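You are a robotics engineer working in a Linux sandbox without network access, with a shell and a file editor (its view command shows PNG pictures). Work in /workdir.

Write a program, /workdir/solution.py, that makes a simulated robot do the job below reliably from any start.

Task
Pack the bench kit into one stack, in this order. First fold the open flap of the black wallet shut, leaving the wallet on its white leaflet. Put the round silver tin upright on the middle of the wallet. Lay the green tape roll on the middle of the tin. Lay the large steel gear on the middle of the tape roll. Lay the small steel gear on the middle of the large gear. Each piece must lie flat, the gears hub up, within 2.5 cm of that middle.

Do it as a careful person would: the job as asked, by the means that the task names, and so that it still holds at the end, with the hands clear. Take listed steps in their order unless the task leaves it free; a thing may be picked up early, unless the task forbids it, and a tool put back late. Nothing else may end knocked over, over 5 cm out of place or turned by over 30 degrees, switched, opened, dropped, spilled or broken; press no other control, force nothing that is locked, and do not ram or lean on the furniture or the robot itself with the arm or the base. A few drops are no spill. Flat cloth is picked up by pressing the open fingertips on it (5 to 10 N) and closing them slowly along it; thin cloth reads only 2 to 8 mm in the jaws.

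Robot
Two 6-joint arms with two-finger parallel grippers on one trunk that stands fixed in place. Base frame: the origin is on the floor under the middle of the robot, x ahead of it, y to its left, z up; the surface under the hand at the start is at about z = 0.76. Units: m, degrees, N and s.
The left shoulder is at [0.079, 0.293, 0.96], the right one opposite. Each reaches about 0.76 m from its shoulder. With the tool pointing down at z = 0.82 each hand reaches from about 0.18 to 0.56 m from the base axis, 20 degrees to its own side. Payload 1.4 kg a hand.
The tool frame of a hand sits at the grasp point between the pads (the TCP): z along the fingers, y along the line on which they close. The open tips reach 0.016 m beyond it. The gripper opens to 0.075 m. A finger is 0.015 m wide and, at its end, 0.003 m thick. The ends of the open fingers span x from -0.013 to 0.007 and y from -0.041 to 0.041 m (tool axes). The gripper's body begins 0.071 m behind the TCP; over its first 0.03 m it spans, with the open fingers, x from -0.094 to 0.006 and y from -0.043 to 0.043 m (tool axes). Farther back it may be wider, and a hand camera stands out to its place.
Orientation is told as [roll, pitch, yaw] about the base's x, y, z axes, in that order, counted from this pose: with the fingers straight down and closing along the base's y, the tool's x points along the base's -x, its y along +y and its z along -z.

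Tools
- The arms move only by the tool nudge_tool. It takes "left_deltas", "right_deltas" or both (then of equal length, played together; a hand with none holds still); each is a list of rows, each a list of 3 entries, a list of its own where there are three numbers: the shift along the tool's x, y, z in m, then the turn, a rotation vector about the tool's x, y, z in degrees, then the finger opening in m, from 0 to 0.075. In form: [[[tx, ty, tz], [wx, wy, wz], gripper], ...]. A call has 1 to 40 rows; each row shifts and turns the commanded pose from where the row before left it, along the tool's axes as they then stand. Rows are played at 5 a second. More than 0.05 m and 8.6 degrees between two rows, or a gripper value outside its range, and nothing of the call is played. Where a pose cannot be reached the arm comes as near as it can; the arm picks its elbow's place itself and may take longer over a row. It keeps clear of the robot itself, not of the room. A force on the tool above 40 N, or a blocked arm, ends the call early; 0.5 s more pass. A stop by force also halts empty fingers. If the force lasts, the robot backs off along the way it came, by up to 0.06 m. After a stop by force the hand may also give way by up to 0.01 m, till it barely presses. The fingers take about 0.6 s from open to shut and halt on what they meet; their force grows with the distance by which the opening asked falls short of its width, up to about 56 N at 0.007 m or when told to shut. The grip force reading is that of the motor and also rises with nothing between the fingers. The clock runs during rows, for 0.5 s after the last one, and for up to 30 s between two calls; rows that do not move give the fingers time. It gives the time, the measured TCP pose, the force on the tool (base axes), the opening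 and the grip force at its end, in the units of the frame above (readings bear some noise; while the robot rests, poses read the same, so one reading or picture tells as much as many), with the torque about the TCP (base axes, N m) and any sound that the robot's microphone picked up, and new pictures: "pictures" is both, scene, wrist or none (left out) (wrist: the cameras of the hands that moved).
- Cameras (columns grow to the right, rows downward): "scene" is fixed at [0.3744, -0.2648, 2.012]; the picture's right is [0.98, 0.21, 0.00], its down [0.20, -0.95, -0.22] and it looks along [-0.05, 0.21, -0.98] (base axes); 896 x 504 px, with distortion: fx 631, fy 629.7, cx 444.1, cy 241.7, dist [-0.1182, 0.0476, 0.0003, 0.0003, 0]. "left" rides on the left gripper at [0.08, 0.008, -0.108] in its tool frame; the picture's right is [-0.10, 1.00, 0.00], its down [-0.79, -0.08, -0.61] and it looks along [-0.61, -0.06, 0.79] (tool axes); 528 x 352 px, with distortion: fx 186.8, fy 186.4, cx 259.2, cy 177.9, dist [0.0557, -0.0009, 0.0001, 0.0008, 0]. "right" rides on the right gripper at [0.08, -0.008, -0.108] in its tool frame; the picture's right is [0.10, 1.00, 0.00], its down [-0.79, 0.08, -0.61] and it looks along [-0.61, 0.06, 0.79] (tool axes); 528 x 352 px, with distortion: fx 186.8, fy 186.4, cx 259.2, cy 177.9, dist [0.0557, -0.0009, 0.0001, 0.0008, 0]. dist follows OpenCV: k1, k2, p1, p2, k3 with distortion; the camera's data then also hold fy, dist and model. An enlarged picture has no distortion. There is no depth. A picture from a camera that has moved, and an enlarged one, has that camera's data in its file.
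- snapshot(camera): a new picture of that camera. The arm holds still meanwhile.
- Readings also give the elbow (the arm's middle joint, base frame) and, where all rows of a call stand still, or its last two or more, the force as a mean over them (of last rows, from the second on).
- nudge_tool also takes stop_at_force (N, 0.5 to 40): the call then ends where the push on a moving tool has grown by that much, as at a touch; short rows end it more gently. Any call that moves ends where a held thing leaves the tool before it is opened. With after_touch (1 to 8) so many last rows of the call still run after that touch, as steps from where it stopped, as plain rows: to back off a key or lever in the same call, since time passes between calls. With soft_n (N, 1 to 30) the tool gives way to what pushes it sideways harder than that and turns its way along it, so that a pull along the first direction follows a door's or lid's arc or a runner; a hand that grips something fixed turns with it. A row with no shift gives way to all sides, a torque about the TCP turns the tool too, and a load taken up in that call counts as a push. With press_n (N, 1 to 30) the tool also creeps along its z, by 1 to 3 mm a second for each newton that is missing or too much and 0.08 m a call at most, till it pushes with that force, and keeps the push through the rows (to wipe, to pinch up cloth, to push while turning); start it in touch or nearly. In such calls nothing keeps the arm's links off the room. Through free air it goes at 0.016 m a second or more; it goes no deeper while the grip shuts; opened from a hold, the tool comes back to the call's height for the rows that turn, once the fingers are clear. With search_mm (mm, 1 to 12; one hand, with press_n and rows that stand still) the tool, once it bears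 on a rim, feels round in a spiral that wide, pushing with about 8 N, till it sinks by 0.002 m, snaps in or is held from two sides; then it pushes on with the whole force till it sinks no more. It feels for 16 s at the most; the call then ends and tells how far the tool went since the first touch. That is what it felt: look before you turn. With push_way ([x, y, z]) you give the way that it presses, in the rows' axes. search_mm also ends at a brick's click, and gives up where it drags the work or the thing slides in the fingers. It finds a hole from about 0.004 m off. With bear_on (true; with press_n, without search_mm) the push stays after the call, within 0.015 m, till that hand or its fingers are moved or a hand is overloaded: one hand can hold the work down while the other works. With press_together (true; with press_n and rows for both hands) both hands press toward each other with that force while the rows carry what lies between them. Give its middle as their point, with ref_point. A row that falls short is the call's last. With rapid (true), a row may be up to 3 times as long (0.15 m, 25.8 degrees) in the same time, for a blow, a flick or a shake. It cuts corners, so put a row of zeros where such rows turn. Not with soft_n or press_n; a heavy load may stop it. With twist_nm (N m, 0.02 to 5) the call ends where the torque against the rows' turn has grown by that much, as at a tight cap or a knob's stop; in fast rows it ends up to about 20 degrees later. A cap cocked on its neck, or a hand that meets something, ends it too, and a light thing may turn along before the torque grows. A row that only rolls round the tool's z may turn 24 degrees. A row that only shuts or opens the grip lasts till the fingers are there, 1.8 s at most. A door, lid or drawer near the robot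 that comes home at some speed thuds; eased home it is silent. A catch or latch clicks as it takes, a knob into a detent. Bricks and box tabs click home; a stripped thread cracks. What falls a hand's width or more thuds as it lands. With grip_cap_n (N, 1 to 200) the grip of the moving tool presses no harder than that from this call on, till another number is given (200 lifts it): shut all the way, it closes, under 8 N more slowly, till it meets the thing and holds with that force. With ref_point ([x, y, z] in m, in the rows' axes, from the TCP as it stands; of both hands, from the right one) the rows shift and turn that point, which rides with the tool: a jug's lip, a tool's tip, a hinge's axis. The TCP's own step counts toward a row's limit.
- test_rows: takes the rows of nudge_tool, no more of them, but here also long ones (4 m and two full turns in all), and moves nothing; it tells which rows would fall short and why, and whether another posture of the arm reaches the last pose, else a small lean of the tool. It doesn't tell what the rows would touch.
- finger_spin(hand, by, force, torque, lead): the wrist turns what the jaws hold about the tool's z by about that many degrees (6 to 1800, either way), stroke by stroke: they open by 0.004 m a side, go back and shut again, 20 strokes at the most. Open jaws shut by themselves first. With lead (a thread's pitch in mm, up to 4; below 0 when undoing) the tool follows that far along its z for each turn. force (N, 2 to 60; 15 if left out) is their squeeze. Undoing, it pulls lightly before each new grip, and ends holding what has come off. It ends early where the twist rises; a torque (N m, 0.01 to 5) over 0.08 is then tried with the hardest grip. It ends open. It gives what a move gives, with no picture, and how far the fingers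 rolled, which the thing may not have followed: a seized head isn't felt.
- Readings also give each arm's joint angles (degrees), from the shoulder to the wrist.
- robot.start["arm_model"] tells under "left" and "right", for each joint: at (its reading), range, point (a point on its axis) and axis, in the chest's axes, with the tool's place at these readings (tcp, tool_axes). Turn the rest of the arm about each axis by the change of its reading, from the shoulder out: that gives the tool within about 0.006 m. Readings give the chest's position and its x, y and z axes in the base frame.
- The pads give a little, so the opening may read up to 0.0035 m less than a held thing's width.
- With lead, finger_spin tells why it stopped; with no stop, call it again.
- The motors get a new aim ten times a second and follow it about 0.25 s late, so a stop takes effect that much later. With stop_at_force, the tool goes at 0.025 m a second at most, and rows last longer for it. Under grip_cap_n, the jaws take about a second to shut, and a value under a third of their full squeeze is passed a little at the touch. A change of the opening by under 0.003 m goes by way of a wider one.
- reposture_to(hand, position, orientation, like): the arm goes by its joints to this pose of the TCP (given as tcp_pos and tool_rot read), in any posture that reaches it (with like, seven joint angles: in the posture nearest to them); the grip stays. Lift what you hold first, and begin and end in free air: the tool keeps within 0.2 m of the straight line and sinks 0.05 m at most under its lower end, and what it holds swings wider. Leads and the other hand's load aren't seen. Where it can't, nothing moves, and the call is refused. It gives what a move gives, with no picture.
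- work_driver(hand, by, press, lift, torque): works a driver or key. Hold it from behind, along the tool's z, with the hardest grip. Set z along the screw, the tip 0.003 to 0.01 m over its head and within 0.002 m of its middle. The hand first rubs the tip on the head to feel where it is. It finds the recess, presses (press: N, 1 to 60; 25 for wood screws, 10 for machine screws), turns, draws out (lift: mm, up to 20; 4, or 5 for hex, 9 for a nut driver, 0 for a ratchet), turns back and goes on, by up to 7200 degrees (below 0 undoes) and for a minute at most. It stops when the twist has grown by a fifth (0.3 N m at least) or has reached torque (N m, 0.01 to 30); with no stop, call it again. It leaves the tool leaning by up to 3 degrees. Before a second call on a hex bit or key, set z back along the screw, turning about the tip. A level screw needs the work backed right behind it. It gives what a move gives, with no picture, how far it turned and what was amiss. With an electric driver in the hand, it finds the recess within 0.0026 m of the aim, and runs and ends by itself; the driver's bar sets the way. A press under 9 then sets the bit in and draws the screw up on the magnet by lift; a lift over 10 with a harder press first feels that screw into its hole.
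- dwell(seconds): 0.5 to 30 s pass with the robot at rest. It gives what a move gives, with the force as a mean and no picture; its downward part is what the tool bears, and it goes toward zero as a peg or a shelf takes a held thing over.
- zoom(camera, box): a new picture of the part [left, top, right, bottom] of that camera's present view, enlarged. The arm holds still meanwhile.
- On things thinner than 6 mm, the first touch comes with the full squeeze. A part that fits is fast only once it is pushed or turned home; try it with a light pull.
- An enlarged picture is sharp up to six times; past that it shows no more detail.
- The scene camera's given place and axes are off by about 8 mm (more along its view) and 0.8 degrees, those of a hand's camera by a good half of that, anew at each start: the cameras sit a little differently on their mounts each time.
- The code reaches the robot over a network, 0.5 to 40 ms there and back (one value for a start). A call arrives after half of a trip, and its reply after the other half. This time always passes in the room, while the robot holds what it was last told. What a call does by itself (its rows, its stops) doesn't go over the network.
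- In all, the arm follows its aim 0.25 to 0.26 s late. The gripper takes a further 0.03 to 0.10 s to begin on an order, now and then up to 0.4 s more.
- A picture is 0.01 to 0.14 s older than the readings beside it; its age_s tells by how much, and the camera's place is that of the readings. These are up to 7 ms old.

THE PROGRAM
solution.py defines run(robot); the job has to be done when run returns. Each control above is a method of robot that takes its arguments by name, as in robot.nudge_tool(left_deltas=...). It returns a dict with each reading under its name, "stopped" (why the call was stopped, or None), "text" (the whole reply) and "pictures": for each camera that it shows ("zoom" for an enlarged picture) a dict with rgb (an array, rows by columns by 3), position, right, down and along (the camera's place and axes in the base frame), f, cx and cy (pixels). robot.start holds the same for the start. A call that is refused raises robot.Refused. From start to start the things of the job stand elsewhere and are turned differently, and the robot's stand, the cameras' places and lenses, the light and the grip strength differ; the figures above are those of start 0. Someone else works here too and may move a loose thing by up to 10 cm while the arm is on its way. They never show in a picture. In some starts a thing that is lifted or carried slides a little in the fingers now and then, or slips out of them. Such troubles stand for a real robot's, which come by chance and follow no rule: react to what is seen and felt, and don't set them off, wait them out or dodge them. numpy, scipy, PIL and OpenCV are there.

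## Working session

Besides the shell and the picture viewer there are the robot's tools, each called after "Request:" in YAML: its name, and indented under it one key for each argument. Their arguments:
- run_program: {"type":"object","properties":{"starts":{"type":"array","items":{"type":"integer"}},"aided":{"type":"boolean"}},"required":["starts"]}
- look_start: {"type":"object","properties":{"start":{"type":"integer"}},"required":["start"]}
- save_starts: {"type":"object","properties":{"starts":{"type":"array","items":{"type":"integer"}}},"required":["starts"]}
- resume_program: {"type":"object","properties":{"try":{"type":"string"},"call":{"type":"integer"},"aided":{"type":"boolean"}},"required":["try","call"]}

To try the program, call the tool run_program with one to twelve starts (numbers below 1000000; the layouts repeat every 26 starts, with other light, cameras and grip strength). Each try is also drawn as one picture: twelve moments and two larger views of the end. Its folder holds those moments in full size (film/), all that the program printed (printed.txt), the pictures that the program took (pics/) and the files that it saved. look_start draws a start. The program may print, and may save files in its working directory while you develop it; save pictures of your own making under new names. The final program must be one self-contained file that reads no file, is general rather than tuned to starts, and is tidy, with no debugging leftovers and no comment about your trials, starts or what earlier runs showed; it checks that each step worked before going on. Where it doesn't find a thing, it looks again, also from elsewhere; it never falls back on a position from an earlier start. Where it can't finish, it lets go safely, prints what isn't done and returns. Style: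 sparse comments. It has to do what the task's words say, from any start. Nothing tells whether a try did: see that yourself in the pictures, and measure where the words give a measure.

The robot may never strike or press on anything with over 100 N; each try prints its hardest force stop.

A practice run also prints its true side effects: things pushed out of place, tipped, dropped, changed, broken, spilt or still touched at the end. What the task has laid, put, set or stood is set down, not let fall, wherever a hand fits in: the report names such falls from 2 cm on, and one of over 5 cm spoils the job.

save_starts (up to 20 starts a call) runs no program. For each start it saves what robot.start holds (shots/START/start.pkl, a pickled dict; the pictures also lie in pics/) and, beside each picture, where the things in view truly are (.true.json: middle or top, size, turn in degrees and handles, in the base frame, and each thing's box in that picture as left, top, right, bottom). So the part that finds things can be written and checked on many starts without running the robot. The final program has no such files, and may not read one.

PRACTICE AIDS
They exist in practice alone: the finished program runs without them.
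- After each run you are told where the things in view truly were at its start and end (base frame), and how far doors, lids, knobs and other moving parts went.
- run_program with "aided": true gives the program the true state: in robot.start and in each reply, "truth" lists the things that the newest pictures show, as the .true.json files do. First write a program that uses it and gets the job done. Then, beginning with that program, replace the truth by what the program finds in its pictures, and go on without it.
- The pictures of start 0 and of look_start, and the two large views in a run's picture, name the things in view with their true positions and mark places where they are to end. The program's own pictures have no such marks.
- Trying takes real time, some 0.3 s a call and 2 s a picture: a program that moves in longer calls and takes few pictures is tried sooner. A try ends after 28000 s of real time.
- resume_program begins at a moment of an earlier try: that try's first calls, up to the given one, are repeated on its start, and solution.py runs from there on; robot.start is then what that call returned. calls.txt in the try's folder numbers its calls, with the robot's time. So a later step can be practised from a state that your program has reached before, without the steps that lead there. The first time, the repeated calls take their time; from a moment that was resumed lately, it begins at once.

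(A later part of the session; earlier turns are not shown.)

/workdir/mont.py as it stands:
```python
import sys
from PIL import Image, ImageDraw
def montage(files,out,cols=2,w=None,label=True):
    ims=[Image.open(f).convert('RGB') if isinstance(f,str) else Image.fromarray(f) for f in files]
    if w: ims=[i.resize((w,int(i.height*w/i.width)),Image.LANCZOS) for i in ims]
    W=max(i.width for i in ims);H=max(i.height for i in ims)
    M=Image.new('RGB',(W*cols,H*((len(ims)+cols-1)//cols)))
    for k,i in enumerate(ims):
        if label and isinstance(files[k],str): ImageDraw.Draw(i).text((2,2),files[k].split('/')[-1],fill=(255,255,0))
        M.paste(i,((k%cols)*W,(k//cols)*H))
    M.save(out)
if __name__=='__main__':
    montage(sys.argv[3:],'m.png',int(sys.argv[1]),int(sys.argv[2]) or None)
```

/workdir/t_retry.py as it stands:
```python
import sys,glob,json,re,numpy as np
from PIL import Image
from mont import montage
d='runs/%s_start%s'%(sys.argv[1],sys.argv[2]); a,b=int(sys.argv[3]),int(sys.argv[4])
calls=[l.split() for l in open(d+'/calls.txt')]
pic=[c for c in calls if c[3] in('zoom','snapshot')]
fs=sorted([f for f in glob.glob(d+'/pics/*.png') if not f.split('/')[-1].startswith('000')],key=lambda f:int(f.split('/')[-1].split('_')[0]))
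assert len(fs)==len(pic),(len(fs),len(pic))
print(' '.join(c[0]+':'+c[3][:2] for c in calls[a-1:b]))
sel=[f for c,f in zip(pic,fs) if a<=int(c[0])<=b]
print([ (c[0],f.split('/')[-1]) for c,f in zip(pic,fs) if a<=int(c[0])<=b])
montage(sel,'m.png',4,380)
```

Request:
run_program:
  starts: [216,217,218,219,220,221,222,224,225,226,230,238]

```text
start 216: the program ran to its end; ended at 659 s after 404 calls; force stops 0; side effects: wallet was pushed out of place; booklet was pushed out of place; picture: runs/059_start216/film.png
truly, at the start (base frame, m): wallet flap middle [0.493, -0.191, 0.792], turned to 148.6 degrees (shut 0.0, open 175.0); grease tin middle [0.43, 0.15, 0.773], turned -90.0 degrees; wallet middle [0.478, -0.089, 0.768], turned -81.0 degrees; insulating tape middle [0.362, -0.217, 0.769], turned -112.0 degrees; grease tin lid middle [0.43, 0.15, 0.784], turned -90.0 degrees; large spur gear middle [0.366, -0.126, 0.768], turned 54.0 degrees; small spur gear middle [0.351, 0.078, 0.768], turned -46.0 degrees; parts leaflet middle [0.493, -0.084, 0.762], its own corners [[0.411, -0.013, 0.76], [0.41, -0.025, 0.764], [0.564, -0.012, 0.762], [0.567, -0.002, 0.76]], 52% lying open; tester power key middle [0.564, -0.25, 0.814], slid to -0.0 (shut 0.0, open 0.002); pinion middle [0.593, 0.171, 0.79], turned to -0.0 degrees (shut 0.0, open 360.0); tester run key middle [0.564, -0.281, 0.814], slid to -0.0 (shut 0.0, open 0.002); motor lead middle [0.567, 0.206, 0.766]; measuring jug middle [0.39, -0.53, 0.858], turned -90.0 degrees; tester ohm key middle [0.564, -0.312, 0.814], slid to -0.0 (shut 0.0, open 0.002); brass-pinion round stepper motor middle [0.592, 0.173, 0.771], turned -146.0 degrees; five-way motor plug middle [0.562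, 0.234, 0.764], turned -13.0 degrees
truly, at the end (base frame, m): wallet flap middle [0.472, -0.027, 0.775], turned to -0.0 degrees (shut 0.0, open 175.0); grease tin middle [0.473, -0.019, 0.792], turned -106.0 degrees; wallet middle [0.472, -0.027, 0.765], turned -84.0 degrees; insulating tape middle [0.469, -0.018, 0.817], turned -91.0 degrees; grease tin lid middle [0.473, -0.019, 0.803], turned -106.0 degrees; large spur gear middle [0.471, -0.015, 0.834], turned 61.0 degrees; small spur gear middle [0.469, -0.013, 0.85], turned -56.0 degrees; measuring jug middle [0.39, -0.53, 0.858], turned -90.0 degrees; rubber stamp middle [0.57, 0.68, 0.794], turned -90.0 degrees; ultrasonic bath timer knob middle [0.545, -0.524, 0.792], turned to 0.0 degrees (shut 0.0, open 270.0)
truly, parts that move: wallet flap turns from 0 (shut) to 175 (open) degrees: 148.6 at the start, -0 to 149.7 on the way, -0 at the end; tester power key slides from 0 (shut) to 2 (open) mm: -0 at the start, -0 to -0 on the way, -0 at the end; pinion turns from 0 (shut) to 360 (open) degrees: -0 at the start, -0 to -0 on the way, -0 at the end; tester run key slides from 0 (shut) to 2 (open) mm: -0 at the start, -0 to -0 on the way, -0 at the end; tester ohm key slides from 0 (shut) to 2 (open) mm: -0 at the start, -0 to -0 on the way, -0 at the end; hollow-ended pulley turns from 0 (shut) to 360 (open) degrees: 0 at the start, 0 to 0 on the way, 0 at the end; ultrasonic bath timer knob turns from 0 (shut) to 270 (open) degrees: 0 at the start, 0 to 0 on the way, 0 at the end; tester speed dial turns from 0 (shut) to 120 (open) degrees: 0 at the start, 0 to 0 on the way, 0 at the end
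The wallet is shut and all four pieces are stacked on it.
Not done: keeping the wallet in its place on the leaflet (it has slid 6 cm).

start 217: the program ran to its end; ended at 387 s after 249 calls; force stops 0; side effects: none; picture: runs/059_start217/film.png
truly, at the start (base frame, m): wallet flap middle [0.655, -0.16, 0.813], turned to 125.6 degrees (shut 0.0, open 175.0); grease tin middle [0.48, 0.1, 0.773], turned -90.0 degrees; wallet middle [0.627, -0.075, 0.766], turned -71.0 degrees; insulating tape middle [0.419, -0.073, 0.769], turned 20.0 degrees; grease tin lid middle [0.48, 0.1, 0.784], turned -90.0 degrees; large spur gear middle [0.504, -0.22, 0.768], turned -103.0 degrees; small spur gear middle [0.329, -0.01, 0.768], turned -76.0 degrees; motor lead middle [0.617, 0.156, 0.766]; five-way motor plug middle [0.612, 0.184, 0.764], turned -13.0 degrees; pinion middle [0.643, 0.121, 0.79], turned to -0.0 degrees (shut 0.0, open 360.0); brass-pinion round stepper motor middle [0.642, 0.122, 0.771], turned -146.0 degrees; hollow-ended pulley middle [0.638, 0.199, 0.79], turned to 0.0 degrees (shut 0.0, open 360.0); ferrite-lead round stepper motor middle [0.64, 0.199, 0.77], turned -91.0 degrees; parts leaflet middle [0.64, -0.072, 0.763], its own corners [[0.543, -0.023, 0.76], [0.551, -0.023, 0.76], [0.703, 0.012, 0.761], [0.693, 0.021, 0.76]], 50% lying open; tester power key middle [0.614, -0.3, 0.814], slid to -0.0 (shut 0.0, open 0.002); motor lead middle [0.671, 0.205, 0.771]
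truly, at the end (base frame, m): wallet flap middle [0.635, -0.068, 0.775], turned to -0.0 degrees (shut 0.0, open 175.0); insulating tape middle [0.633, -0.058, 0.817], turned 1.0 degrees; grease tin lid middle [0.631, -0.058, 0.803], turned -111.0 degrees; large spur gear middle [0.631, -0.059, 0.834], turned -88.0 degrees; small spur gear middle [0.63, -0.06, 0.85], turned -100.0 degrees; measuring jug middle [0.44, -0.58, 0.858], turned -90.0 degrees; vice screw bar middle [0.225, 0.99, 0.806], turned to 0.0 degrees (shut 0.0, open 200.0); vice jaw middle [0.3, 0.99, 0.83], slid to 0.0 (shut 0.0, open 0.08)
truly, parts that move: wallet flap turns from 0 (shut) to 175 (open) degrees: 125.6 at the start, -0 to 126.5 on the way, -0 at the end; pinion turns from 0 (shut) to 360 (open) degrees: -0 at the start, -0 to -0 on the way, -0 at the end; hollow-ended pulley turns from 0 (shut) to 360 (open) degrees: 0 at the start, 0 to 0 on the way, 0 at the end; tester power key slides from 0 (shut) to 2 (open) mm: -0 at the start, -0 to -0 on the way, -0 at the end; vice screw bar turns from 0 (shut) to 200 (open) degrees: 0 at the start, 0 to 0 on the way, 0 at the end; vice jaw slides from 0 (shut) to 80 (open) mm: 0 at the start, 0 to 0 on the way, 0 at the end; tester speed dial turns from 0 (shut) to 120 (open) degrees: 0 at the start, 0 to 0 on the way, 0 at the end; tester run key slides from 0 (shut) to 2 (open) mm: -0 at the start, -0 to -0 on the way, -0 at the end
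The wallet is shut and all four pieces are stacked on it.

start 218: the program ran to its end; ended at 472 s after 308 calls; force stops 0; side effects: none; picture: runs/059_start218/film.png
truly, at the start (base frame, m): wallet flap middle [0.442, -0.062, 0.791], turned to 150.0 degrees (shut 0.0, open 175.0); grease tin middle [0.43, 0.15, 0.773], turned -90.0 degrees; wallet middle [0.543, -0.04, 0.767], turned -168.0 degrees; insulating tape middle [0.306, -0.289, 0.769], turned -149.0 degrees; grease tin lid middle [0.43, 0.15, 0.784], turned -90.0 degrees; large spur gear middle [0.445, -0.148, 0.768], turned 169.0 degrees; small spur gear middle [0.399, 0.063, 0.768], turned 25.0 degrees; tester power key middle [0.564, -0.25, 0.814], slid to -0.0 (shut 0.0, open 0.002); tester run key middle [0.564, -0.281, 0.814], slid to -0.0 (shut 0.0, open 0.002); tester ohm key middle [0.564, -0.312, 0.814], slid to -0.0 (shut 0.0, open 0.002); tester speed dial middle [0.595, -0.26, 0.821], turned to 0.0 degrees (shut 0.0, open 120.0); tester direction knob middle [0.595, -0.308, 0.821], turned to 0.0 degrees (shut 0.0, open 60.0); measuring jug middle [0.39, -0.53, 0.858], turned -90.0 degrees; stepper tester middle [0.6, -0.23, 0.786], turned -90.0 degrees; parts leaflet middle [0.549, -0.054, 0.762], its own corners [[0.615, 0.033, 0.76], [0.603, 0.033, 0.761], [0.626, -0.12, 0.765], [0.636, -0.122, 0.76]], 52% lying open; pinion middle [0.593, 0.171, 0.79], turned to -0.0 degrees (shut 0.0, open 360.0)
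truly, at the end (base frame, m): wallet flap middle [0.562, -0.036, 0.775], turned to -0.0 degrees (shut 0.0, open 175.0); grease tin middle [0.563, -0.038, 0.792], turned -114.0 degrees; insulating tape middle [0.563, -0.034, 0.817], turned -82.0 degrees; grease tin lid middle [0.563, -0.038, 0.803], turned -114.0 degrees; large spur gear middle [0.562, -0.035, 0.834], turned 174.0 degrees; small spur gear middle [0.56, -0.033, 0.85], turned 6.0 degrees; measuring jug middle [0.39, -0.53, 0.858], turned -90.0 degrees
truly, parts that move: wallet flap turns from 0 (shut) to 175 (open) degrees: 150 at the start, -0 to 150 on the way, -0 at the end; tester power key slides from 0 (shut) to 2 (open) mm: -0 at the start, -0 to -0 on the way, -0 at the end; tester run key slides from 0 (shut) to 2 (open) mm: -0 at the start, -0 to -0 on the way, -0 at the end; tester ohm key slides from 0 (shut) to 2 (open) mm: -0 at the start, -0 to -0 on the way, -0 at the end; tester speed dial turns from 0 (shut) to 120 (open) degrees: 0 at the start, 0 to 0 on the way, 0 at the end; tester direction knob turns from 0 (shut) to 60 (open) degrees: 0 at the start, 0 to 0 on the way, 0 at the end; pinion turns from 0 (shut) to 360 (open) degrees: -0 at the start, -0 to -0 on the way, -0 at the end; ultrasonic bath timer knob turns from 0 (shut) to 270 (open) degrees: 0 at the start, 0 to 0 on the way, 0 at the end
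The wallet is shut and all four pieces are stacked on it.

start 219: the program ran to its end; ended at 469 s after 310 calls; force stops 0; side effects: none; picture: runs/059_start219/film.png
truly, at the start (base frame, m): wallet flap middle [0.578, 0.138, 0.792], turned to 149.2 degrees (shut 0.0, open 175.0); grease tin middle [0.48, 0.2, 0.773], turned -90.0 degrees; wallet middle [0.535, 0.044, 0.767], turned 66.0 degrees; insulating tape middle [0.397, -0.158, 0.769], turned -66.0 degrees; grease tin lid middle [0.48, 0.2, 0.784], turned -90.0 degrees; large spur gear middle [0.534, -0.279, 0.768], turned 7.0 degrees; small spur gear middle [0.349, -0.025, 0.768], turned -86.0 degrees; phase wire middle [0.617, 0.49, 0.765]; phase wire middle [0.617, 0.485, 0.766]; phase wire middle [0.617, 0.48, 0.767]; tester power key middle [0.614, -0.2, 0.814], slid to -0.0 (shut 0.0, open 0.002); tester run key middle [0.614, -0.231, 0.814], slid to -0.0 (shut 0.0, open 0.002); parts leaflet middle [0.52, 0.048, 0.762], its own corners [[0.551, -0.057, 0.76], [0.557, -0.047, 0.761], [0.421, 0.026, 0.763], [0.414, 0.018, 0.76]], 52% lying open; brushed motor middle [0.624, 0.419, 0.779], turned 91.0 degrees; tester ohm key middle [0.614, -0.262, 0.814], slid to -0.0 (shut 0.0, open 0.002); measuring jug middle [0.44, -0.48, 0.858], turned -90.0 degrees
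truly, at the end (base frame, m): wallet flap middle [0.54, 0.041, 0.775], turned to -0.0 degrees (shut 0.0, open 175.0); grease tin middle [0.536, 0.031, 0.792], turned -93.0 degrees; wallet middle [0.54, 0.041, 0.765], turned 68.0 degrees; insulating tape middle [0.53, 0.032, 0.817], turned -52.0 degrees; grease tin lid middle [0.536, 0.031, 0.803], turned -93.0 degrees; large spur gear middle [0.531, 0.03, 0.834], turned 25.0 degrees; small spur gear middle [0.529, 0.034, 0.85], turned -116.0 degrees; measuring jug middle [0.44, -0.48, 0.858], turned -90.0 degrees
truly, parts that move: wallet flap turns from 0 (shut) to 175 (open) degrees: 149.2 at the start, -0 to 149.4 on the way, -0 at the end; tester power key slides from 0 (shut) to 2 (open) mm: -0 at the start, -0 to -0 on the way, -0 at the end; tester run key slides from 0 (shut) to 2 (open) mm: -0 at the start, -0 to -0 on the way, -0 at the end; tester ohm key slides from 0 (shut) to 2 (open) mm: -0 at the start, -0 to -0 on the way, -0 at the end; motor bell turns from 0 (shut) to 360 (open) degrees: 0.1 at the start, 0.1 to 0.1 on the way, 0.1 at the end; pinion turns from 0 (shut) to 360 (open) degrees: -0 at the start, -0 to -0 on the way, -0 at the end; end-stop lever turns from 0 (shut) to 8 (open) degrees: -0 at the start, -0 to -0 on the way, -0 at the end; pinion turns from 0 (shut) to 360 (open) degrees: -0 at the start, -0 to -0 on the way, -0 at the end
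The wallet is shut and all four pieces are stacked on it.

start 220: the program ran to its end; ended at 430 s after 272 calls; force stops 0; side effects: none; picture: runs/059_start220/film.png
truly, at the start (base frame, m): wallet flap middle [0.551, -0.061, 0.792], turned to 149.2 degrees (shut 0.0, open 175.0); grease tin middle [0.43, 0.2, 0.773], turned -90.0 degrees; wallet middle [0.476, 0.01, 0.767], turned -43.0 degrees; insulating tape middle [0.309, -0.055, 0.769], turned -5.0 degrees; grease tin lid middle [0.43, 0.2, 0.784], turned -90.0 degrees; large spur gear middle [0.49, -0.277, 0.768], turned -141.0 degrees; small spur gear middle [0.34, 0.207, 0.768], turned -162.0 degrees; tester power key middle [0.564, -0.2, 0.814], slid to -0.0 (shut 0.0, open 0.002); tester run key middle [0.564, -0.231, 0.814], slid to -0.0 (shut 0.0, open 0.002); tester ohm key middle [0.564, -0.262, 0.814], slid to -0.0 (shut 0.0, open 0.002); measuring jug middle [0.39, -0.48, 0.858], turned -90.0 degrees; parts leaflet middle [0.484, 0.023, 0.762], its own corners [[0.375, 0.028, 0.76], [0.382, 0.018, 0.761], [0.496, 0.124, 0.763], [0.49, 0.133, 0.76]], 52% lying open; tester speed dial middle [0.595, -0.21, 0.821], turned to 0.0 degrees (shut 0.0, open 120.0); tester direction knob middle [0.595, -0.258, 0.821], turned to 0.0 degrees (shut 0.0, open 60.0); stepper tester middle [0.6, -0.18, 0.786], turned -90.0 degrees; pinion middle [0.593, 0.221, 0.79], turned to -0.0 degrees (shut 0.0, open 360.0)
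truly, at the end (base frame, m): wallet flap middle [0.468, 0.009, 0.775], turned to -0.0 degrees (shut 0.0, open 175.0); grease tin middle [0.46, 0.014, 0.792], turned -130.0 degrees; wallet middle [0.468, 0.009, 0.765], turned -52.0 degrees; insulating tape middle [0.46, 0.017, 0.817], turned 4.0 degrees; grease tin lid middle [0.46, 0.015, 0.803], turned -130.0 degrees; large spur gear middle [0.459, 0.019, 0.834], turned -107.0 degrees; small spur gear middle [0.458, 0.021, 0.85], turned 177.0 degrees; measuring jug middle [0.39, -0.48, 0.858], turned -90.0 degrees; ultrasonic bath timer knob middle [0.545, -0.474, 0.792], turned to 0.0 degrees (shut 0.0, open 270.0)
truly, parts that move: wallet flap turns from 0 (shut) to 175 (open) degrees: 149.2 at the start, -0 to 149.2 on the way, -0 at the end; tester power key slides from 0 (shut) to 2 (open) mm: -0 at the start, -0 to -0 on the way, -0 at the end; tester run key slides from 0 (shut) to 2 (open) mm: -0 at the start, -0 to -0 on the way, -0 at the end; tester ohm key slides from 0 (shut) to 2 (open) mm: -0 at the start, -0 to -0 on the way, -0 at the end; tester speed dial turns from 0 (shut) to 120 (open) degrees: 0 at the start, 0 to 0 on the way, 0 at the end; tester direction knob turns from 0 (shut) to 60 (open) degrees: 0 at the start, 0 to 0 on the way, 0 at the end; pinion turns from 0 (shut) to 360 (open) degrees: -0 at the start, -0 to -0 on the way, -0 at the end; ultrasonic bath timer knob turns from 0 (shut) to 270 (open) degrees: 0 at the start, 0 to 0 on the way, 0 at the end
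The wallet is shut and all four pieces are stacked on it.

start 221: the program ran to its end; ended at 463 s after 298 calls; force stops 0; side effects: none; picture: runs/059_start221/film.png
truly, at the start (base frame, m): wallet flap middle [0.545, 0.074, 0.791], turned to 150.2 degrees (shut 0.0, open 175.0); grease tin middle [0.43, 0.1, 0.773], turned -90.0 degrees; wallet middle [0.549, -0.03, 0.767], turned 92.0 degrees; insulating tape middle [0.497, -0.258, 0.769], turned -9.0 degrees; grease tin lid middle [0.43, 0.1, 0.784], turned -90.0 degrees; large spur gear middle [0.456, -0.368, 0.768], turned -77.0 degrees; small spur gear middle [0.434, -0.09, 0.768], turned 29.0 degrees; tester power key middle [0.564, -0.3, 0.814], slid to -0.0 (shut 0.0, open 0.002); tester run key middle [0.564, -0.331, 0.814], slid to -0.0 (shut 0.0, open 0.002); tester ohm key middle [0.564, -0.362, 0.814], slid to -0.0 (shut 0.0, open 0.002); tester speed dial middle [0.595, -0.31, 0.821], turned to 0.0 degrees (shut 0.0, open 120.0); phase wire middle [0.567, 0.39, 0.765]; phase wire middle [0.567, 0.385, 0.766]; phase wire middle [0.567, 0.38, 0.767]; tester direction knob middle [0.595, -0.358, 0.821], turned to 0.0 degrees (shut 0.0, open 60.0); rubber stamp middle [0.57, 0.63, 0.794], turned -90.0 degrees
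truly, at the end (base frame, m): wallet flap middle [0.559, -0.036, 0.775], turned to -0.0 degrees (shut 0.0, open 175.0); wallet middle [0.559, -0.036, 0.765], turned 100.0 degrees; insulating tape middle [0.564, -0.043, 0.817], turned 28.0 degrees; grease tin lid middle [0.556, -0.043, 0.803], turned -84.0 degrees; large spur gear middle [0.564, -0.047, 0.834], turned -52.0 degrees; small spur gear middle [0.564, -0.049, 0.85], turned 25.0 degrees; measuring jug middle [0.39, -0.58, 0.858], turned -90.0 degrees; vice jaw middle [0.25, 0.99, 0.83], slid to 0.0 (shut 0.0, open 0.08); vice screw bar middle [0.175, 0.99, 0.806], turned to 0.0 degrees (shut 0.0, open 200.0); ultrasonic bath timer knob middle [0.545, -0.574, 0.792], turned to 0.0 degrees (shut 0.0, open 270.0)
truly, parts that move: wallet flap turns from 0 (shut) to 175 (open) degrees: 150.2 at the start, -0 to 150.2 on the way, -0 at the end; tester power key slides from 0 (shut) to 2 (open) mm: -0 at the start, -0 to -0 on the way, -0 at the end; tester run key slides from 0 (shut) to 2 (open) mm: -0 at the start, -0 to -0 on the way, -0 at the end; tester ohm key slides from 0 (shut) to 2 (open) mm: -0 at the start, -0 to -0 on the way, -0 at the end; tester speed dial turns from 0 (shut) to 120 (open) degrees: 0 at the start, 0 to 0 on the way, 0 at the end; tester direction knob turns from 0 (shut) to 60 (open) degrees: 0 at the start, 0 to 0 on the way, 0 at the end; motor bell turns from 0 (shut) to 360 (open) degrees: 0.1 at the start, 0.1 to 0.1 on the way, 0.1 at the end; vice jaw slides from 0 (shut) to 80 (open) mm: 0 at the start, 0 to 0 on the way, 0 at the end
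The wallet is shut and all four pieces are stacked on it.

start 222: the program ran to its end; ended at 390 s after 266 calls; force stops 0; side effects: none; picture: runs/059_start222/film.png
truly, at the start (base frame, m): wallet flap middle [0.621, -0.026, 0.791], turned to 149.7 degrees (shut 0.0, open 175.0); grease tin middle [0.48, 0.1, 0.773], turned -90.0 degrees; wallet middle [0.541, -0.092, 0.767], turned 40.0 degrees; insulating tape middle [0.507, -0.338, 0.769], turned 28.0 degrees; grease tin lid middle [0.48, 0.1, 0.784], turned -90.0 degrees; large spur gear middle [0.433, -0.238, 0.768], turned 19.0 degrees; small spur gear middle [0.349, -0.118, 0.768], turned 70.0 degrees; tester power key middle [0.614, -0.3, 0.814], slid to -0.0 (shut 0.0, open 0.002); parts leaflet middle [0.529, -0.082, 0.762], its own corners [[0.511, -0.19, 0.76], [0.521, -0.184, 0.761], [0.43, -0.058, 0.763], [0.421, -0.062, 0.76]], 52% lying open; tester run key middle [0.614, -0.331, 0.814], slid to -0.0 (shut 0.0, open 0.002); measuring jug middle [0.44, -0.58, 0.858], turned -90.0 degrees; tester ohm key middle [0.614, -0.362, 0.814], slid to -0.0 (shut 0.0, open 0.002); tester speed dial middle [0.645, -0.31, 0.821], turned to 0.0 degrees (shut 0.0, open 120.0); tester direction knob middle [0.645, -0.358, 0.821], turned to 0.0 degrees (shut 0.0, open 60.0); stepper tester middle [0.65, -0.28, 0.786], turned -90.0 degrees; motor lead middle [0.617, 0.156, 0.766]
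truly, at the end (base frame, m): wallet flap middle [0.546, -0.095, 0.775], turned to -0.0 degrees (shut 0.0, open 175.0); grease tin middle [0.538, -0.1, 0.792], turned -112.0 degrees; wallet middle [0.546, -0.094, 0.765], turned 37.0 degrees; insulating tape middle [0.538, -0.1, 0.817], turned 39.0 degrees; grease tin lid middle [0.538, -0.1, 0.803], turned -112.0 degrees; large spur gear middle [0.537, -0.101, 0.834], turned 16.0 degrees; small spur gear middle [0.533, -0.102, 0.85], turned 74.0 degrees; measuring jug middle [0.44, -0.58, 0.858], turned -90.0 degrees; vice screw bar middle [0.225, 0.99, 0.806], turned to 0.0 degrees (shut 0.0, open 200.0); vice jaw middle [0.3, 0.99, 0.83], slid to 0.0 (shut 0.0, open 0.08)
truly, parts that move: wallet flap turns from 0 (shut) to 175 (open) degrees: 149.7 at the start, -0 to 149.7 on the way, -0 at the end; tester power key slides from 0 (shut) to 2 (open) mm: -0 at the start, -0 to -0 on the way, -0 at the end; tester run key slides from 0 (shut) to 2 (open) mm: -0 at the start, -0 to -0 on the way, -0 at the end; tester ohm key slides from 0 (shut) to 2 (open) mm: -0 at the start, -0 to -0 on the way, -0 at the end; tester speed dial turns from 0 (shut) to 120 (open) degrees: 0 at the start, 0 to 0 on the way, 0 at the end; tester direction knob turns from 0 (shut) to 60 (open) degrees: 0 at the start, 0 to 0 on the way, 0 at the end; pinion turns from 0 (shut) to 360 (open) degrees: -0 at the start, -0 to -0 on the way, -0 at the end; hollow-ended pulley turns from 0 (shut) to 360 (open) degrees: 0 at the start, 0 to 0 on the way, 0 at the end
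The wallet is shut and all four pieces are stacked on it.

start 224: the program ran to its end; ended at 586 s after 387 calls; force stops 0; side effects: none; picture: runs/059_start224/film.png
truly, at the start (base frame, m): wallet flap middle [0.62, -0.057, 0.791], turned to 149.8 degrees (shut 0.0, open 175.0); grease tin middle [0.43, 0.2, 0.773], turned -90.0 degrees; wallet middle [0.565, 0.031, 0.767], turned -58.0 degrees; insulating tape middle [0.314, -0.04, 0.769], turned -133.0 degrees; grease tin lid middle [0.43, 0.2, 0.784], turned -90.0 degrees; large spur gear middle [0.411, -0.207, 0.768], turned -150.0 degrees; small spur gear middle [0.399, -0.038, 0.768], turned -75.0 degrees; tester power key middle [0.564, -0.2, 0.814], slid to -0.0 (shut 0.0, open 0.002); tester run key middle [0.564, -0.231, 0.814], slid to -0.0 (shut 0.0, open 0.002); tester ohm key middle [0.564, -0.262, 0.814], slid to -0.0 (shut 0.0, open 0.002); measuring jug middle [0.39, -0.48, 0.858], turned -90.0 degrees; tester speed dial middle [0.595, -0.21, 0.821], turned to 0.0 degrees (shut 0.0, open 120.0); tester direction knob middle [0.595, -0.258, 0.821], turned to 0.0 degrees (shut 0.0, open 60.0); stepper tester middle [0.6, -0.18, 0.786], turned -90.0 degrees; parts leaflet middle [0.576, 0.041, 0.762], its own corners [[0.472, 0.074, 0.76], [0.477, 0.063, 0.76], [0.613, 0.136, 0.764], [0.611, 0.146, 0.76]], 52% lying open; pinion middle [0.593, 0.221, 0.79], turned to -0.0 degrees (shut 0.0, open 360.0)
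truly, at the end (base frame, m): wallet flap middle [0.561, 0.03, 0.775], turned to -0.0 degrees (shut 0.0, open 175.0); wallet middle [0.561, 0.03, 0.765], turned -64.0 degrees; insulating tape middle [0.558, 0.036, 0.817], turned -142.0 degrees; grease tin lid middle [0.555, 0.036, 0.803], turned -102.0 degrees; large spur gear middle [0.557, 0.038, 0.834], turned -121.0 degrees; small spur gear middle [0.557, 0.039, 0.85], turned -58.0 degrees; measuring jug middle [0.39, -0.48, 0.858], turned -90.0 degrees
truly, parts that move: wallet flap turns from 0 (shut) to 175 (open) degrees: 149.8 at the start, -0 to 149.8 on the way, -0 at the end; tester power key slides from 0 (shut) to 2 (open) mm: -0 at the start, -0 to -0 on the way, -0 at the end; tester run key slides from 0 (shut) to 2 (open) mm: -0 at the start, -0 to -0 on the way, -0 at the end; tester ohm key slides from 0 (shut) to 2 (open) mm: -0 at the start, -0 to -0 on the way, -0 at the end; tester speed dial turns from 0 (shut) to 120 (open) degrees: 0 at the start, 0 to 0 on the way, 0 at the end; tester direction knob turns from 0 (shut) to 60 (open) degrees: 0 at the start, 0 to 0 on the way, 0 at the end; pinion turns from 0 (shut) to 360 (open) degrees: -0 at the start, -0 to -0 on the way, -0 at the end; ultrasonic bath timer knob turns from 0 (shut) to 270 (open) degrees: 0 at the start, 0 to 0 on the way, 0 at the end
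The wallet is shut and all four pieces are stacked on it.

start 225: the program ran to its end; ended at 441 s after 296 calls; force stops 0; side effects: none; picture: runs/059_start225/film.png
truly, at the start (base frame, m): wallet flap middle [0.704, 0.08, 0.792], turned to 149.2 degrees (shut 0.0, open 175.0); grease tin middle [0.48, 0.2, 0.773], turned -90.0 degrees; wallet middle [0.601, 0.08, 0.767], turned 0.0 degrees; insulating tape middle [0.424, -0.013, 0.769], turned -135.0 degrees; grease tin lid middle [0.48, 0.2, 0.784], turned -90.0 degrees; large spur gear middle [0.465, -0.206, 0.768], turned -170.0 degrees; small spur gear middle [0.49, 0.076, 0.768], turned 28.0 degrees; tester power key middle [0.614, -0.2, 0.814], slid to -0.0 (shut 0.0, open 0.002); tester run key middle [0.614, -0.231, 0.814], slid to -0.0 (shut 0.0, open 0.002); tester ohm key middle [0.614, -0.262, 0.814], slid to -0.0 (shut 0.0, open 0.002); tester speed dial middle [0.645, -0.21, 0.821], turned to 0.0 degrees (shut 0.0, open 120.0); tester direction knob middle [0.645, -0.258, 0.821], turned to 0.0 degrees (shut 0.0, open 60.0); measuring jug middle [0.44, -0.48, 0.858], turned -90.0 degrees; stepper tester middle [0.65, -0.18, 0.786], turned -90.0 degrees; parts leaflet middle [0.598, 0.095, 0.762], its own corners [[0.515, 0.024, 0.76], [0.527, 0.022, 0.761], [0.538, 0.177, 0.763], [0.528, 0.18, 0.76]], 52% lying open; motor lead middle [0.617, 0.256, 0.766]
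truly, at the end (base frame, m): wallet flap middle [0.602, 0.076, 0.775], turned to -0.0 degrees (shut 0.0, open 175.0); grease tin middle [0.593, 0.077, 0.792], turned -99.0 degrees; wallet middle [0.602, 0.076, 0.765], turned -3.0 degrees; insulating tape middle [0.593, 0.075, 0.817], turned -115.0 degrees; grease tin lid middle [0.593, 0.077, 0.803], turned -99.0 degrees; large spur gear middle [0.592, 0.075, 0.834], turned -147.0 degrees; small spur gear middle [0.59, 0.075, 0.85], turned 34.0 degrees; measuring jug middle [0.44, -0.48, 0.858], turned -90.0 degrees
truly, parts that move: wallet flap turns from 0 (shut) to 175 (open) degrees: 149.2 at the start, -0 to 149.2 on the way, -0 at the end; tester power key slides from 0 (shut) to 2 (open) mm: -0 at the start, -0 to -0 on the way, -0 at the end; tester run key slides from 0 (shut) to 2 (open) mm: -0 at the start, -0 to -0 on the way, -0 at the end; tester ohm key slides from 0 (shut) to 2 (open) mm: -0 at the start, -0 to -0 on the way, -0 at the end; tester speed dial turns from 0 (shut) to 120 (open) degrees: 0 at the start, 0 to 0 on the way, 0 at the end; tester direction knob turns from 0 (shut) to 60 (open) degrees: 0 at the start, 0 to 0 on the way, 0 at the end; pinion turns from 0 (shut) to 360 (open) degrees: -0 at the start, -0 to -0 on the way, -0 at the end; end-stop lever turns from 0 (shut) to 8 (open) degrees: -0 at the start, -0 to -0 on the way, -0 at the end
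The wallet is shut and all four pieces are stacked on it.

start 226: the program ran to its end; ended at 463 s after 298 calls; force stops 0; side effects: none; picture: runs/059_start226/film.png
truly, at the start (base frame, m): wallet flap middle [0.574, -0.101, 0.79], turned to 150.9 degrees (shut 0.0, open 175.0); grease tin middle [0.43, 0.1, 0.773], turned -90.0 degrees; wallet middle [0.573, 0.004, 0.768], turned -89.0 degrees; insulating tape middle [0.323, -0.262, 0.769], turned -37.0 degrees; grease tin lid middle [0.43, 0.1, 0.784], turned -90.0 degrees; large spur gear middle [0.448, -0.121, 0.768], turned 32.0 degrees; small spur gear middle [0.328, -0.12, 0.768], turned -89.0 degrees; tester power key middle [0.564, -0.3, 0.814], slid to -0.0 (shut 0.0, open 0.002); tester run key middle [0.564, -0.331, 0.814], slid to -0.0 (shut 0.0, open 0.002); tester ohm key middle [0.564, -0.362, 0.814], slid to -0.0 (shut 0.0, open 0.002); tester speed dial middle [0.595, -0.31, 0.821], turned to 0.0 degrees (shut 0.0, open 120.0); tester direction knob middle [0.595, -0.358, 0.821], turned to 0.0 degrees (shut 0.0, open 60.0); stepper tester middle [0.6, -0.28, 0.786], turned -90.0 degrees; motor lead middle [0.567, 0.156, 0.766]; measuring jug middle [0.39, -0.58, 0.858], turned -90.0 degrees; five-way motor plug middle [0.562, 0.184, 0.764], turned -13.0 degrees
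truly, at the end (base frame, m): wallet flap middle [0.576, 0.009, 0.775], turned to -0.0 degrees (shut 0.0, open 175.0); grease tin middle [0.577, 0.013, 0.793], turned -109.0 degrees; wallet middle [0.576, 0.009, 0.765], turned -88.0 degrees; insulating tape middle [0.579, 0.014, 0.817], turned -2.0 degrees; grease tin lid middle [0.577, 0.013, 0.804], turned -109.0 degrees; large spur gear middle [0.577, 0.017, 0.834], turned 51.0 degrees; small spur gear middle [0.578, 0.019, 0.85], turned -62.0 degrees; measuring jug middle [0.39, -0.58, 0.858], turned -90.0 degrees; vice jaw middle [0.25, 0.99, 0.83], slid to 0.0 (shut 0.0, open 0.08); rubber stamp middle [0.57, 0.63, 0.794], turned -90.0 degrees
truly, parts that move: wallet flap turns from 0 (shut) to 175 (open) degrees: 150.9 at the start, -0 to 151.3 on the way, -0 at the end; tester power key slides from 0 (shut) to 2 (open) mm: -0 at the start, -0 to -0 on the way, -0 at the end; tester run key slides from 0 (shut) to 2 (open) mm: -0 at the start, -0 to -0 on the way, -0 at the end; tester ohm key slides from 0 (shut) to 2 (open) mm: -0 at the start, -0 to -0 on the way, -0 at the end; tester speed dial turns from 0 (shut) to 120 (open) degrees: 0 at the start, 0 to 0 on the way, 0 at the end; tester direction knob turns from 0 (shut) to 60 (open) degrees: 0 at the start, 0 to 0 on the way, 0 at the end; ultrasonic bath timer knob turns from 0 (shut) to 270 (open) degrees: 0 at the start, 0 to 0 on the way, 0 at the end; vice jaw slides from 0 (shut) to 80 (open) mm: 0 at the start, 0 to 0 on the way, 0 at the end
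The wallet is shut and all four pieces are stacked on it.

start 230: the program ran to its end; ended at 420 s after 273 calls; force stops 0; side effects: none; picture: runs/059_start230/film.png
truly, at the start (base frame, m): wallet flap middle [0.495, -0.142, 0.792], turned to 149.2 degrees (shut 0.0, open 175.0); grease tin middle [0.43, 0.15, 0.773], turned -90.0 degrees; wallet middle [0.474, -0.041, 0.767], turned -78.0 degrees; insulating tape middle [0.425, -0.276, 0.769], turned -137.0 degrees; grease tin lid middle [0.43, 0.15, 0.784], turned -90.0 degrees; large spur gear middle [0.387, -0.176, 0.768], turned 106.0 degrees; small spur gear middle [0.354, -0.041, 0.768], turned 121.0 degrees; tester power key middle [0.564, -0.25, 0.814], slid to -0.0 (shut 0.0, open 0.002); tester run key middle [0.564, -0.281, 0.814], slid to -0.0 (shut 0.0, open 0.002); tester ohm key middle [0.564, -0.312, 0.814], slid to -0.0 (shut 0.0, open 0.002); tester speed dial middle [0.595, -0.26, 0.821], turned to 0.0 degrees (shut 0.0, open 120.0); tester direction knob middle [0.595, -0.308, 0.821], turned to 0.0 degrees (shut 0.0, open 60.0); measuring jug middle [0.39, -0.53, 0.858], turned -90.0 degrees; stepper tester middle [0.6, -0.23, 0.786], turned -90.0 degrees; parts leaflet middle [0.488, -0.035, 0.762], its own corners [[0.401, 0.031, 0.76], [0.402, 0.019, 0.761], [0.555, 0.041, 0.763], [0.556, 0.051, 0.76]], 52% lying open; ultrasonic bath timer knob middle [0.545, -0.524, 0.792], turned to 0.0 degrees (shut 0.0, open 270.0)
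truly, at the end (base frame, m): wallet flap middle [0.47, -0.044, 0.775], turned to -0.0 degrees (shut 0.0, open 175.0); insulating tape middle [0.47, -0.038, 0.817], turned -106.0 degrees; grease tin lid middle [0.466, -0.04, 0.803], turned -107.0 degrees; large spur gear middle [0.466, -0.038, 0.834], turned 120.0 degrees; small spur gear middle [0.466, -0.039, 0.85], turned 115.0 degrees; measuring jug middle [0.39, -0.53, 0.858], turned -90.0 degrees; ultrasonic bath power button middle [0.552, -0.585, 0.786], slid to -0.0 (shut 0.0, open 0.002); ultrasonic bath timer knob middle [0.545, -0.524, 0.792], turned to 0.0 degrees (shut 0.0, open 270.0)
truly, parts that move: wallet flap turns from 0 (shut) to 175 (open) degrees: 149.2 at the start, -0 to 149.9 on the way, -0 at the end; tester power key slides from 0 (shut) to 2 (open) mm: -0 at the start, -0 to -0 on the way, -0 at the end; tester run key slides from 0 (shut) to 2 (open) mm: -0 at the start, -0 to -0 on the way, -0 at the end; tester ohm key slides from 0 (shut) to 2 (open) mm: -0 at the start, -0 to -0 on the way, -0 at the end; tester speed dial turns from 0 (shut) to 120 (open) degrees: 0 at the start, 0 to 0 on the way, 0 at the end; tester direction knob turns from 0 (shut) to 60 (open) degrees: 0 at the start, 0 to 0 on the way, 0 at the end; ultrasonic bath timer knob turns from 0 (shut) to 270 (open) degrees: 0 at the start, 0 to 0 on the way, 0 at the end; ultrasonic bath power button slides from 0 (shut) to 2 (open) mm: -0 at the start, -0 to -0 on the way, -0 at the end
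The wallet is shut and all four pieces are stacked on it.

start 238: the program ran to its end; ended at 399 s after 265 calls; force stops 0; side effects: none; picture: runs/059_start238/film.png
truly, at the start (base frame, m): wallet flap middle [0.35, -0.045, 0.791], turned to 149.6 degrees (shut 0.0, open 175.0); grease tin middle [0.48, 0.1, 0.773], turned -90.0 degrees; wallet middle [0.434, -0.106, 0.767], turned 144.0 degrees; insulating tape middle [0.409, -0.352, 0.769], turned 40.0 degrees; grease tin lid middle [0.48, 0.1, 0.784], turned -90.0 degrees; large spur gear middle [0.546, -0.258, 0.768], turned -49.0 degrees; small spur gear middle [0.345, 0.041, 0.768], turned 30.0 degrees; parts leaflet middle [0.427, -0.12, 0.762], its own corners [[0.536, -0.111, 0.76], [0.528, -0.103, 0.761], [0.428, -0.222, 0.763], [0.435, -0.23, 0.76]], 52% lying open; tester power key middle [0.614, -0.3, 0.814], slid to -0.0 (shut 0.0, open 0.002); measuring jug middle [0.44, -0.58, 0.858], turned -90.0 degrees; tester run key middle [0.614, -0.331, 0.814], slid to -0.0 (shut 0.0, open 0.002); tester ohm key middle [0.614, -0.362, 0.814], slid to -0.0 (shut 0.0, open 0.002); tester speed dial middle [0.645, -0.31, 0.821], turned to 0.0 degrees (shut 0.0, open 120.0); tester direction knob middle [0.645, -0.358, 0.821], turned to 0.0 degrees (shut 0.0, open 60.0); stepper tester middle [0.65, -0.28, 0.786], turned -90.0 degrees; motor lead middle [0.617, 0.156, 0.766]
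truly, at the end (base frame, m): wallet flap middle [0.438, -0.102, 0.775], turned to -0.0 degrees (shut 0.0, open 175.0); grease tin middle [0.443, -0.105, 0.792], turned -110.0 degrees; wallet middle [0.438, -0.102, 0.765], turned 146.0 degrees; insulating tape middle [0.441, -0.107, 0.817], turned 77.0 degrees; grease tin lid middle [0.443, -0.105, 0.803], turned -110.0 degrees; large spur gear middle [0.445, -0.106, 0.834], turned -26.0 degrees; small spur gear middle [0.444, -0.106, 0.85], turned 36.0 degrees; measuring jug middle [0.44, -0.58, 0.858], turned -90.0 degrees; vice screw bar middle [0.225, 0.99, 0.806], turned to 0.0 degrees (shut 0.0, open 200.0); vice jaw middle [0.3, 0.99, 0.83], slid to 0.0 (shut 0.0, open 0.08)
truly, parts that move: wallet flap turns from 0 (shut) to 175 (open) degrees: 149.6 at the start, -0 to 151.1 on the way, -0 at the end; tester power key slides from 0 (shut) to 2 (open) mm: -0 at the start, -0 to -0 on the way, -0 at the end; tester run key slides from 0 (shut) to 2 (open) mm: -0 at the start, -0 to -0 on the way, -0 at the end; tester ohm key slides from 0 (shut) to 2 (open) mm: -0 at the start, -0 to -0 on the way, -0 at the end; tester speed dial turns from 0 (shut) to 120 (open) degrees: 0 at the start, 0 to 0 on the way, 0 at the end; tester direction knob turns from 0 (shut) to 60 (open) degrees: 0 at the start, 0 to 0 on the way, 0 at the end; hollow-ended pulley turns from 0 (shut) to 360 (open) degrees: 0 at the start, 0 to 0 on the way, 0 at the end; vice screw bar turns from 0 (shut) to 200 (open) degrees: 0 at the start, 0 to 0 on the way, 0 at the end
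The wallet is shut and all four pieces are stacked on it.
```

```bash
cd /workdir && awk '{printf "%s:%s@%s ", $1, substr($4,1,2), $2}' runs/059_start216/calls.txt | cut -c1-4200; echo; head -3 runs/059_start216/calls.txt; python3 - <<'E'
import glob
from mont import montage
fs=sorted(glob.glob('runs/059_start216/pics/*_scene.png'),key=lambda f:int(f.split('/')[-1].split('_')[0]))
print([f.split('/')[-1] for f in fs])
E
python3 t_retry.py 059 216 30 270 | tail -1
```

```text
1:nu@4.2 2:nu@10.7 3:sn@10.7 4:zo@10.7 5:sn@11.3 6:zo@11.3 7:sn@11.8 8:zo@16.6 9:re@17.6 10:nu@22.8 11:nu@23.9 12:dw@24.9 13:nu@27.2 14:dw@28.3 15:zo@28.3 16:nu@43.3 17:re@44.0 18:nu@49.9 19:nu@51.1 20:dw@52.1 21:nu@53.8 22:dw@54.8 23:dw@55.8 24:zo@55.9 25:nu@60.7 26:nu@61.8 27:nu@62.7 28:nu@63.6 29:nu@64.6 30:nu@66.1 31:nu@67.8 32:nu@68.7 33:nu@69.7 34:nu@70.5 35:nu@71.2 36:re@72.0 37:nu@78.5 38:nu@79.6 39:dw@80.6 40:nu@81.6 41:dw@82.6 42:nu@83.5 43:dw@84.5 44:nu@85.7 45:dw@86.7 46:zo@86.7 47:nu@90.7 48:dw@91.7 49:nu@92.6 50:dw@93.7 51:nu@94.6 52:nu@95.5 53:nu@96.4 54:nu@97.3 55:nu@98.4 56:nu@99.3 57:nu@100.2 58:nu@101.1 59:nu@102.0 60:nu@103.0 61:nu@103.9 62:nu@104.8 63:nu@105.7 64:nu@106.7 65:nu@107.6 66:nu@108.5 67:nu@109.6 68:nu@110.8 69:nu@111.9 70:nu@113.0 71:nu@113.9 72:nu@115.0 73:nu@117.0 74:nu@122.9 75:nu@123.9 76:nu@124.8 77:nu@125.7 78:nu@126.7 79:nu@127.6 80:nu@128.7 81:nu@131.4 82:nu@138.8 83:sn@138.8 84:zo@141.1 85:re@142.4 86:nu@147.3 87:nu@148.2 88:dw@149.3 89:nu@151.8 90:dw@152.8 91:zo@152.8 92:nu@158.1 93:nu@159.2 94:nu@160.9 95:zo@160.9 96:nu@164.5 97:nu@166.6 98:nu@172.1 99:nu@173.8 100:nu@175.3 101:nu@177.1 102:nu@178.8 103:nu@180.5 104:nu@182.7 105:nu@185.2 106:nu@186.3 107:nu@188.4 108:nu@197.0 109:nu@198.1 110:sn@198.1 111:zo@198.7 112:re@200.0 113:nu@206.4 114:nu@207.7 115:dw@208.7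 116:nu@210.6 117:dw@211.7 118:zo@211.7 119:nu@216.8 120:nu@218.1 121:dw@219.1 122:dw@220.1 123:nu@221.4 124:dw@222.5 125:dw@223.5 126:nu@224.8 127:dw@225.8 128:nu@228.6 129:dw@229.6 130:nu@231.5 131:nu@232.4 132:nu@233.6 133:nu@234.7 134:nu@235.8 135:nu@236.7 136:nu@238.6 137:dw@239.7 138:nu@241.2 139:nu@242.9 140:nu@243.6 141:nu@244.4 142:nu@245.9 143:dw@246.9 144:nu@254.0 145:sn@254.1 146:zo@254.7 147:re@256.0 148:nu@261.9 149:nu@262.6 150:dw@263.7 151:nu@265.3 152:dw@266.3 153:zo@266.3 154:nu@271.2 155:nu@272.5 156:dw@273.5 157:nu@274.4 158:dw@275.4 159:nu@276.4 160:dw@277.4 161:nu@278.3 162:dw@279.3 163:nu@281.8 164:dw@282.9 165:nu@284.6 166:dw@285.6 167:nu@286.9 168:dw@287.9 169:nu@288.9 170:nu@289.8 171:nu@290.5 172:nu@291.2 173:nu@297.0 174:nu@298.3 175:nu@304.1 176:sn@304.1 177:zo@304.6 178:re@305.9 179:nu@312.3 180:nu@313.0 181:dw@314.0 182:nu@316.5 183:dw@317.5 184:zo@317.6 185:nu@322.2 186:nu@323.3 187:dw@324.4 188:dw@325.4 189:nu@326.3 190:dw@327.3 191:nu@328.2 192:dw@329.3 193:dw@330.3 194:nu@331.2 195:dw@332.2 196:nu@334.7 197:dw@335.8 198:nu@337.5 199:dw@338.5 200:nu@339.6 201:dw@340.6 202:nu@341.4 203:nu@342.5 204:nu@343.2 205:nu@343.9 206:nu@344.7 207:nu@349.2 208:nu@350.5 209:nu@356.3 210:sn@356.3 211:zo@356.9 212:re@358.2 213:nu@364.6 214:nu@365.3 215:dw@366.3 216:nu@369.4 217:dw@370.4 218:zo@370.5 219:nu@379.7 220:sn@379.7 221:zo@379.9 222:zo@380.0 223:te@380.7 224:re@381.4 225:nu@387.8 226:nu@388.7 227:dw@389.7 228:nu@390.6 229:nu@391.6 230:nu@393.1 231:zo@393.1 232:nu@396.9 233:zo@396.9 234:nu@398.5 235:nu@399.4 236:nu@400.5 237:nu@401.6 238:nu@402.6 239:nu@403.7 240:nu@404.6 241:nu@405.7 242:nu@407.1 243:dw@408.1 244:nu@415.6 245:dw@416.6 246:zo@416.6 247:nu@421.0 248:dw@422.0 249:zo@422.1 250:nu@423.2 251:nu@424.1 252:nu@425.0 253:nu@425.9 254:nu@426.9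 255:nu@427.8 256:nu@428.7 257:nu@429.8 258:zo@429.8 259:nu@431.1 260:nu@433.5 261:nu@434.6 262:dw@435.6 263:nu@443.1 264:sn@443.2 265:zo@443.3 266:zo@443.6 267:te@444.1 268:re@444.8 269:nu@449.9 270:nu@451.1 271:nu@452.0 272:nu@452.9 273:nu@454.6 274:zo@454.6 275:nu@456.7 276:dw@457.8 277:zo@457.8 278:nu@459.4 279:dw@460.5 280:nu@461.4 281:nu@462.7 282:nu@464.0 283:dw@465.1 284:nu@473.6 285:nu@475.1 286:zo@475.1 287:nu@478.1 288:zo@478.2 289:nu@479.3 290:nu@480.2 291:nu@481.1 292:nu@482.1 293:nu@483.0 294:nu@483.9 295:zo@483.9 296:nu@485.3 297:nu@486.9 298:nu@487.8 299:dw@488.8 300:nu@495.3 301:sn@495.3 302:zo@495.5 303:zo@496.0 304:te@497.2 305:re@498.0 306:nu@502.9 307:nu@504.0 308:nu@505.0 309:nu@505.9 310:nu@507.6 311:zo@507.6 312:nu@509.8 313:zo@509.8 314:nu@511.3 315:nu@512.2 316:nu@513.7 317:nu@515.1 318:nu@523.4 319:dw@524.4 320:zo@524.4 321:nu@527.4 322:zo@527.4 323:nu@528.6 324:nu@529.5 325:nu@530.5 326:nu@531.4 327:nu@532.3 328:nu@533.2 329:nu@534.1 330:zo@534.1 331:nu@535.5 332:nu@537.0 333:nu@538.1 334:dw@539.2 335:nu@545.5 336:sn@545

1 4.2 s nudge_tool
2 10.7 s nudge_tool
3 10.7 s snapshot
['000_scene.png', '008_scene.png', '102_scene.png', '134_scene.png', '173_scene.png', '207_scene.png', '243_scene.png', '254_scene.png', '300_scene.png', '338_scene.png', '374_scene.png', '389_scene.png', '443_scene.png']
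[('46', '057_zoom.png'), ('83', '102_scene.png'), ('84', '103_zoom.png'), ('91', '111_zoom.png'), ('95', '116_zoom.png'), ('110', '134_scene.png'), ('111', '135_zoom.png'), ('118', '143_zoom.png'), ('145', '173_scene.png'), ('146', '174_zoom.png'), ('153', '181_zoom.png'), ('176', '207_scene.png'), ('177', '208_zoom.png'), ('184', '215_zoom.png'), ('210', '243_scene.png'), ('211', '244_zoom.png'), ('218', '251_zoom.png'), ('220', '254_scene.png'), ('221', '255_zoom.png'), ('222', '256_zoom.png'), ('231', '265_zoom.png'), ('233', '267_zoom.png'), ('246', '281_zoom.png'), ('249', '285_zoom.png'), ('258', '294_zoom.png'), ('264', '300_scene.png'), ('265', '301_zoom.png'), ('266', '302_zoom.png')]
```

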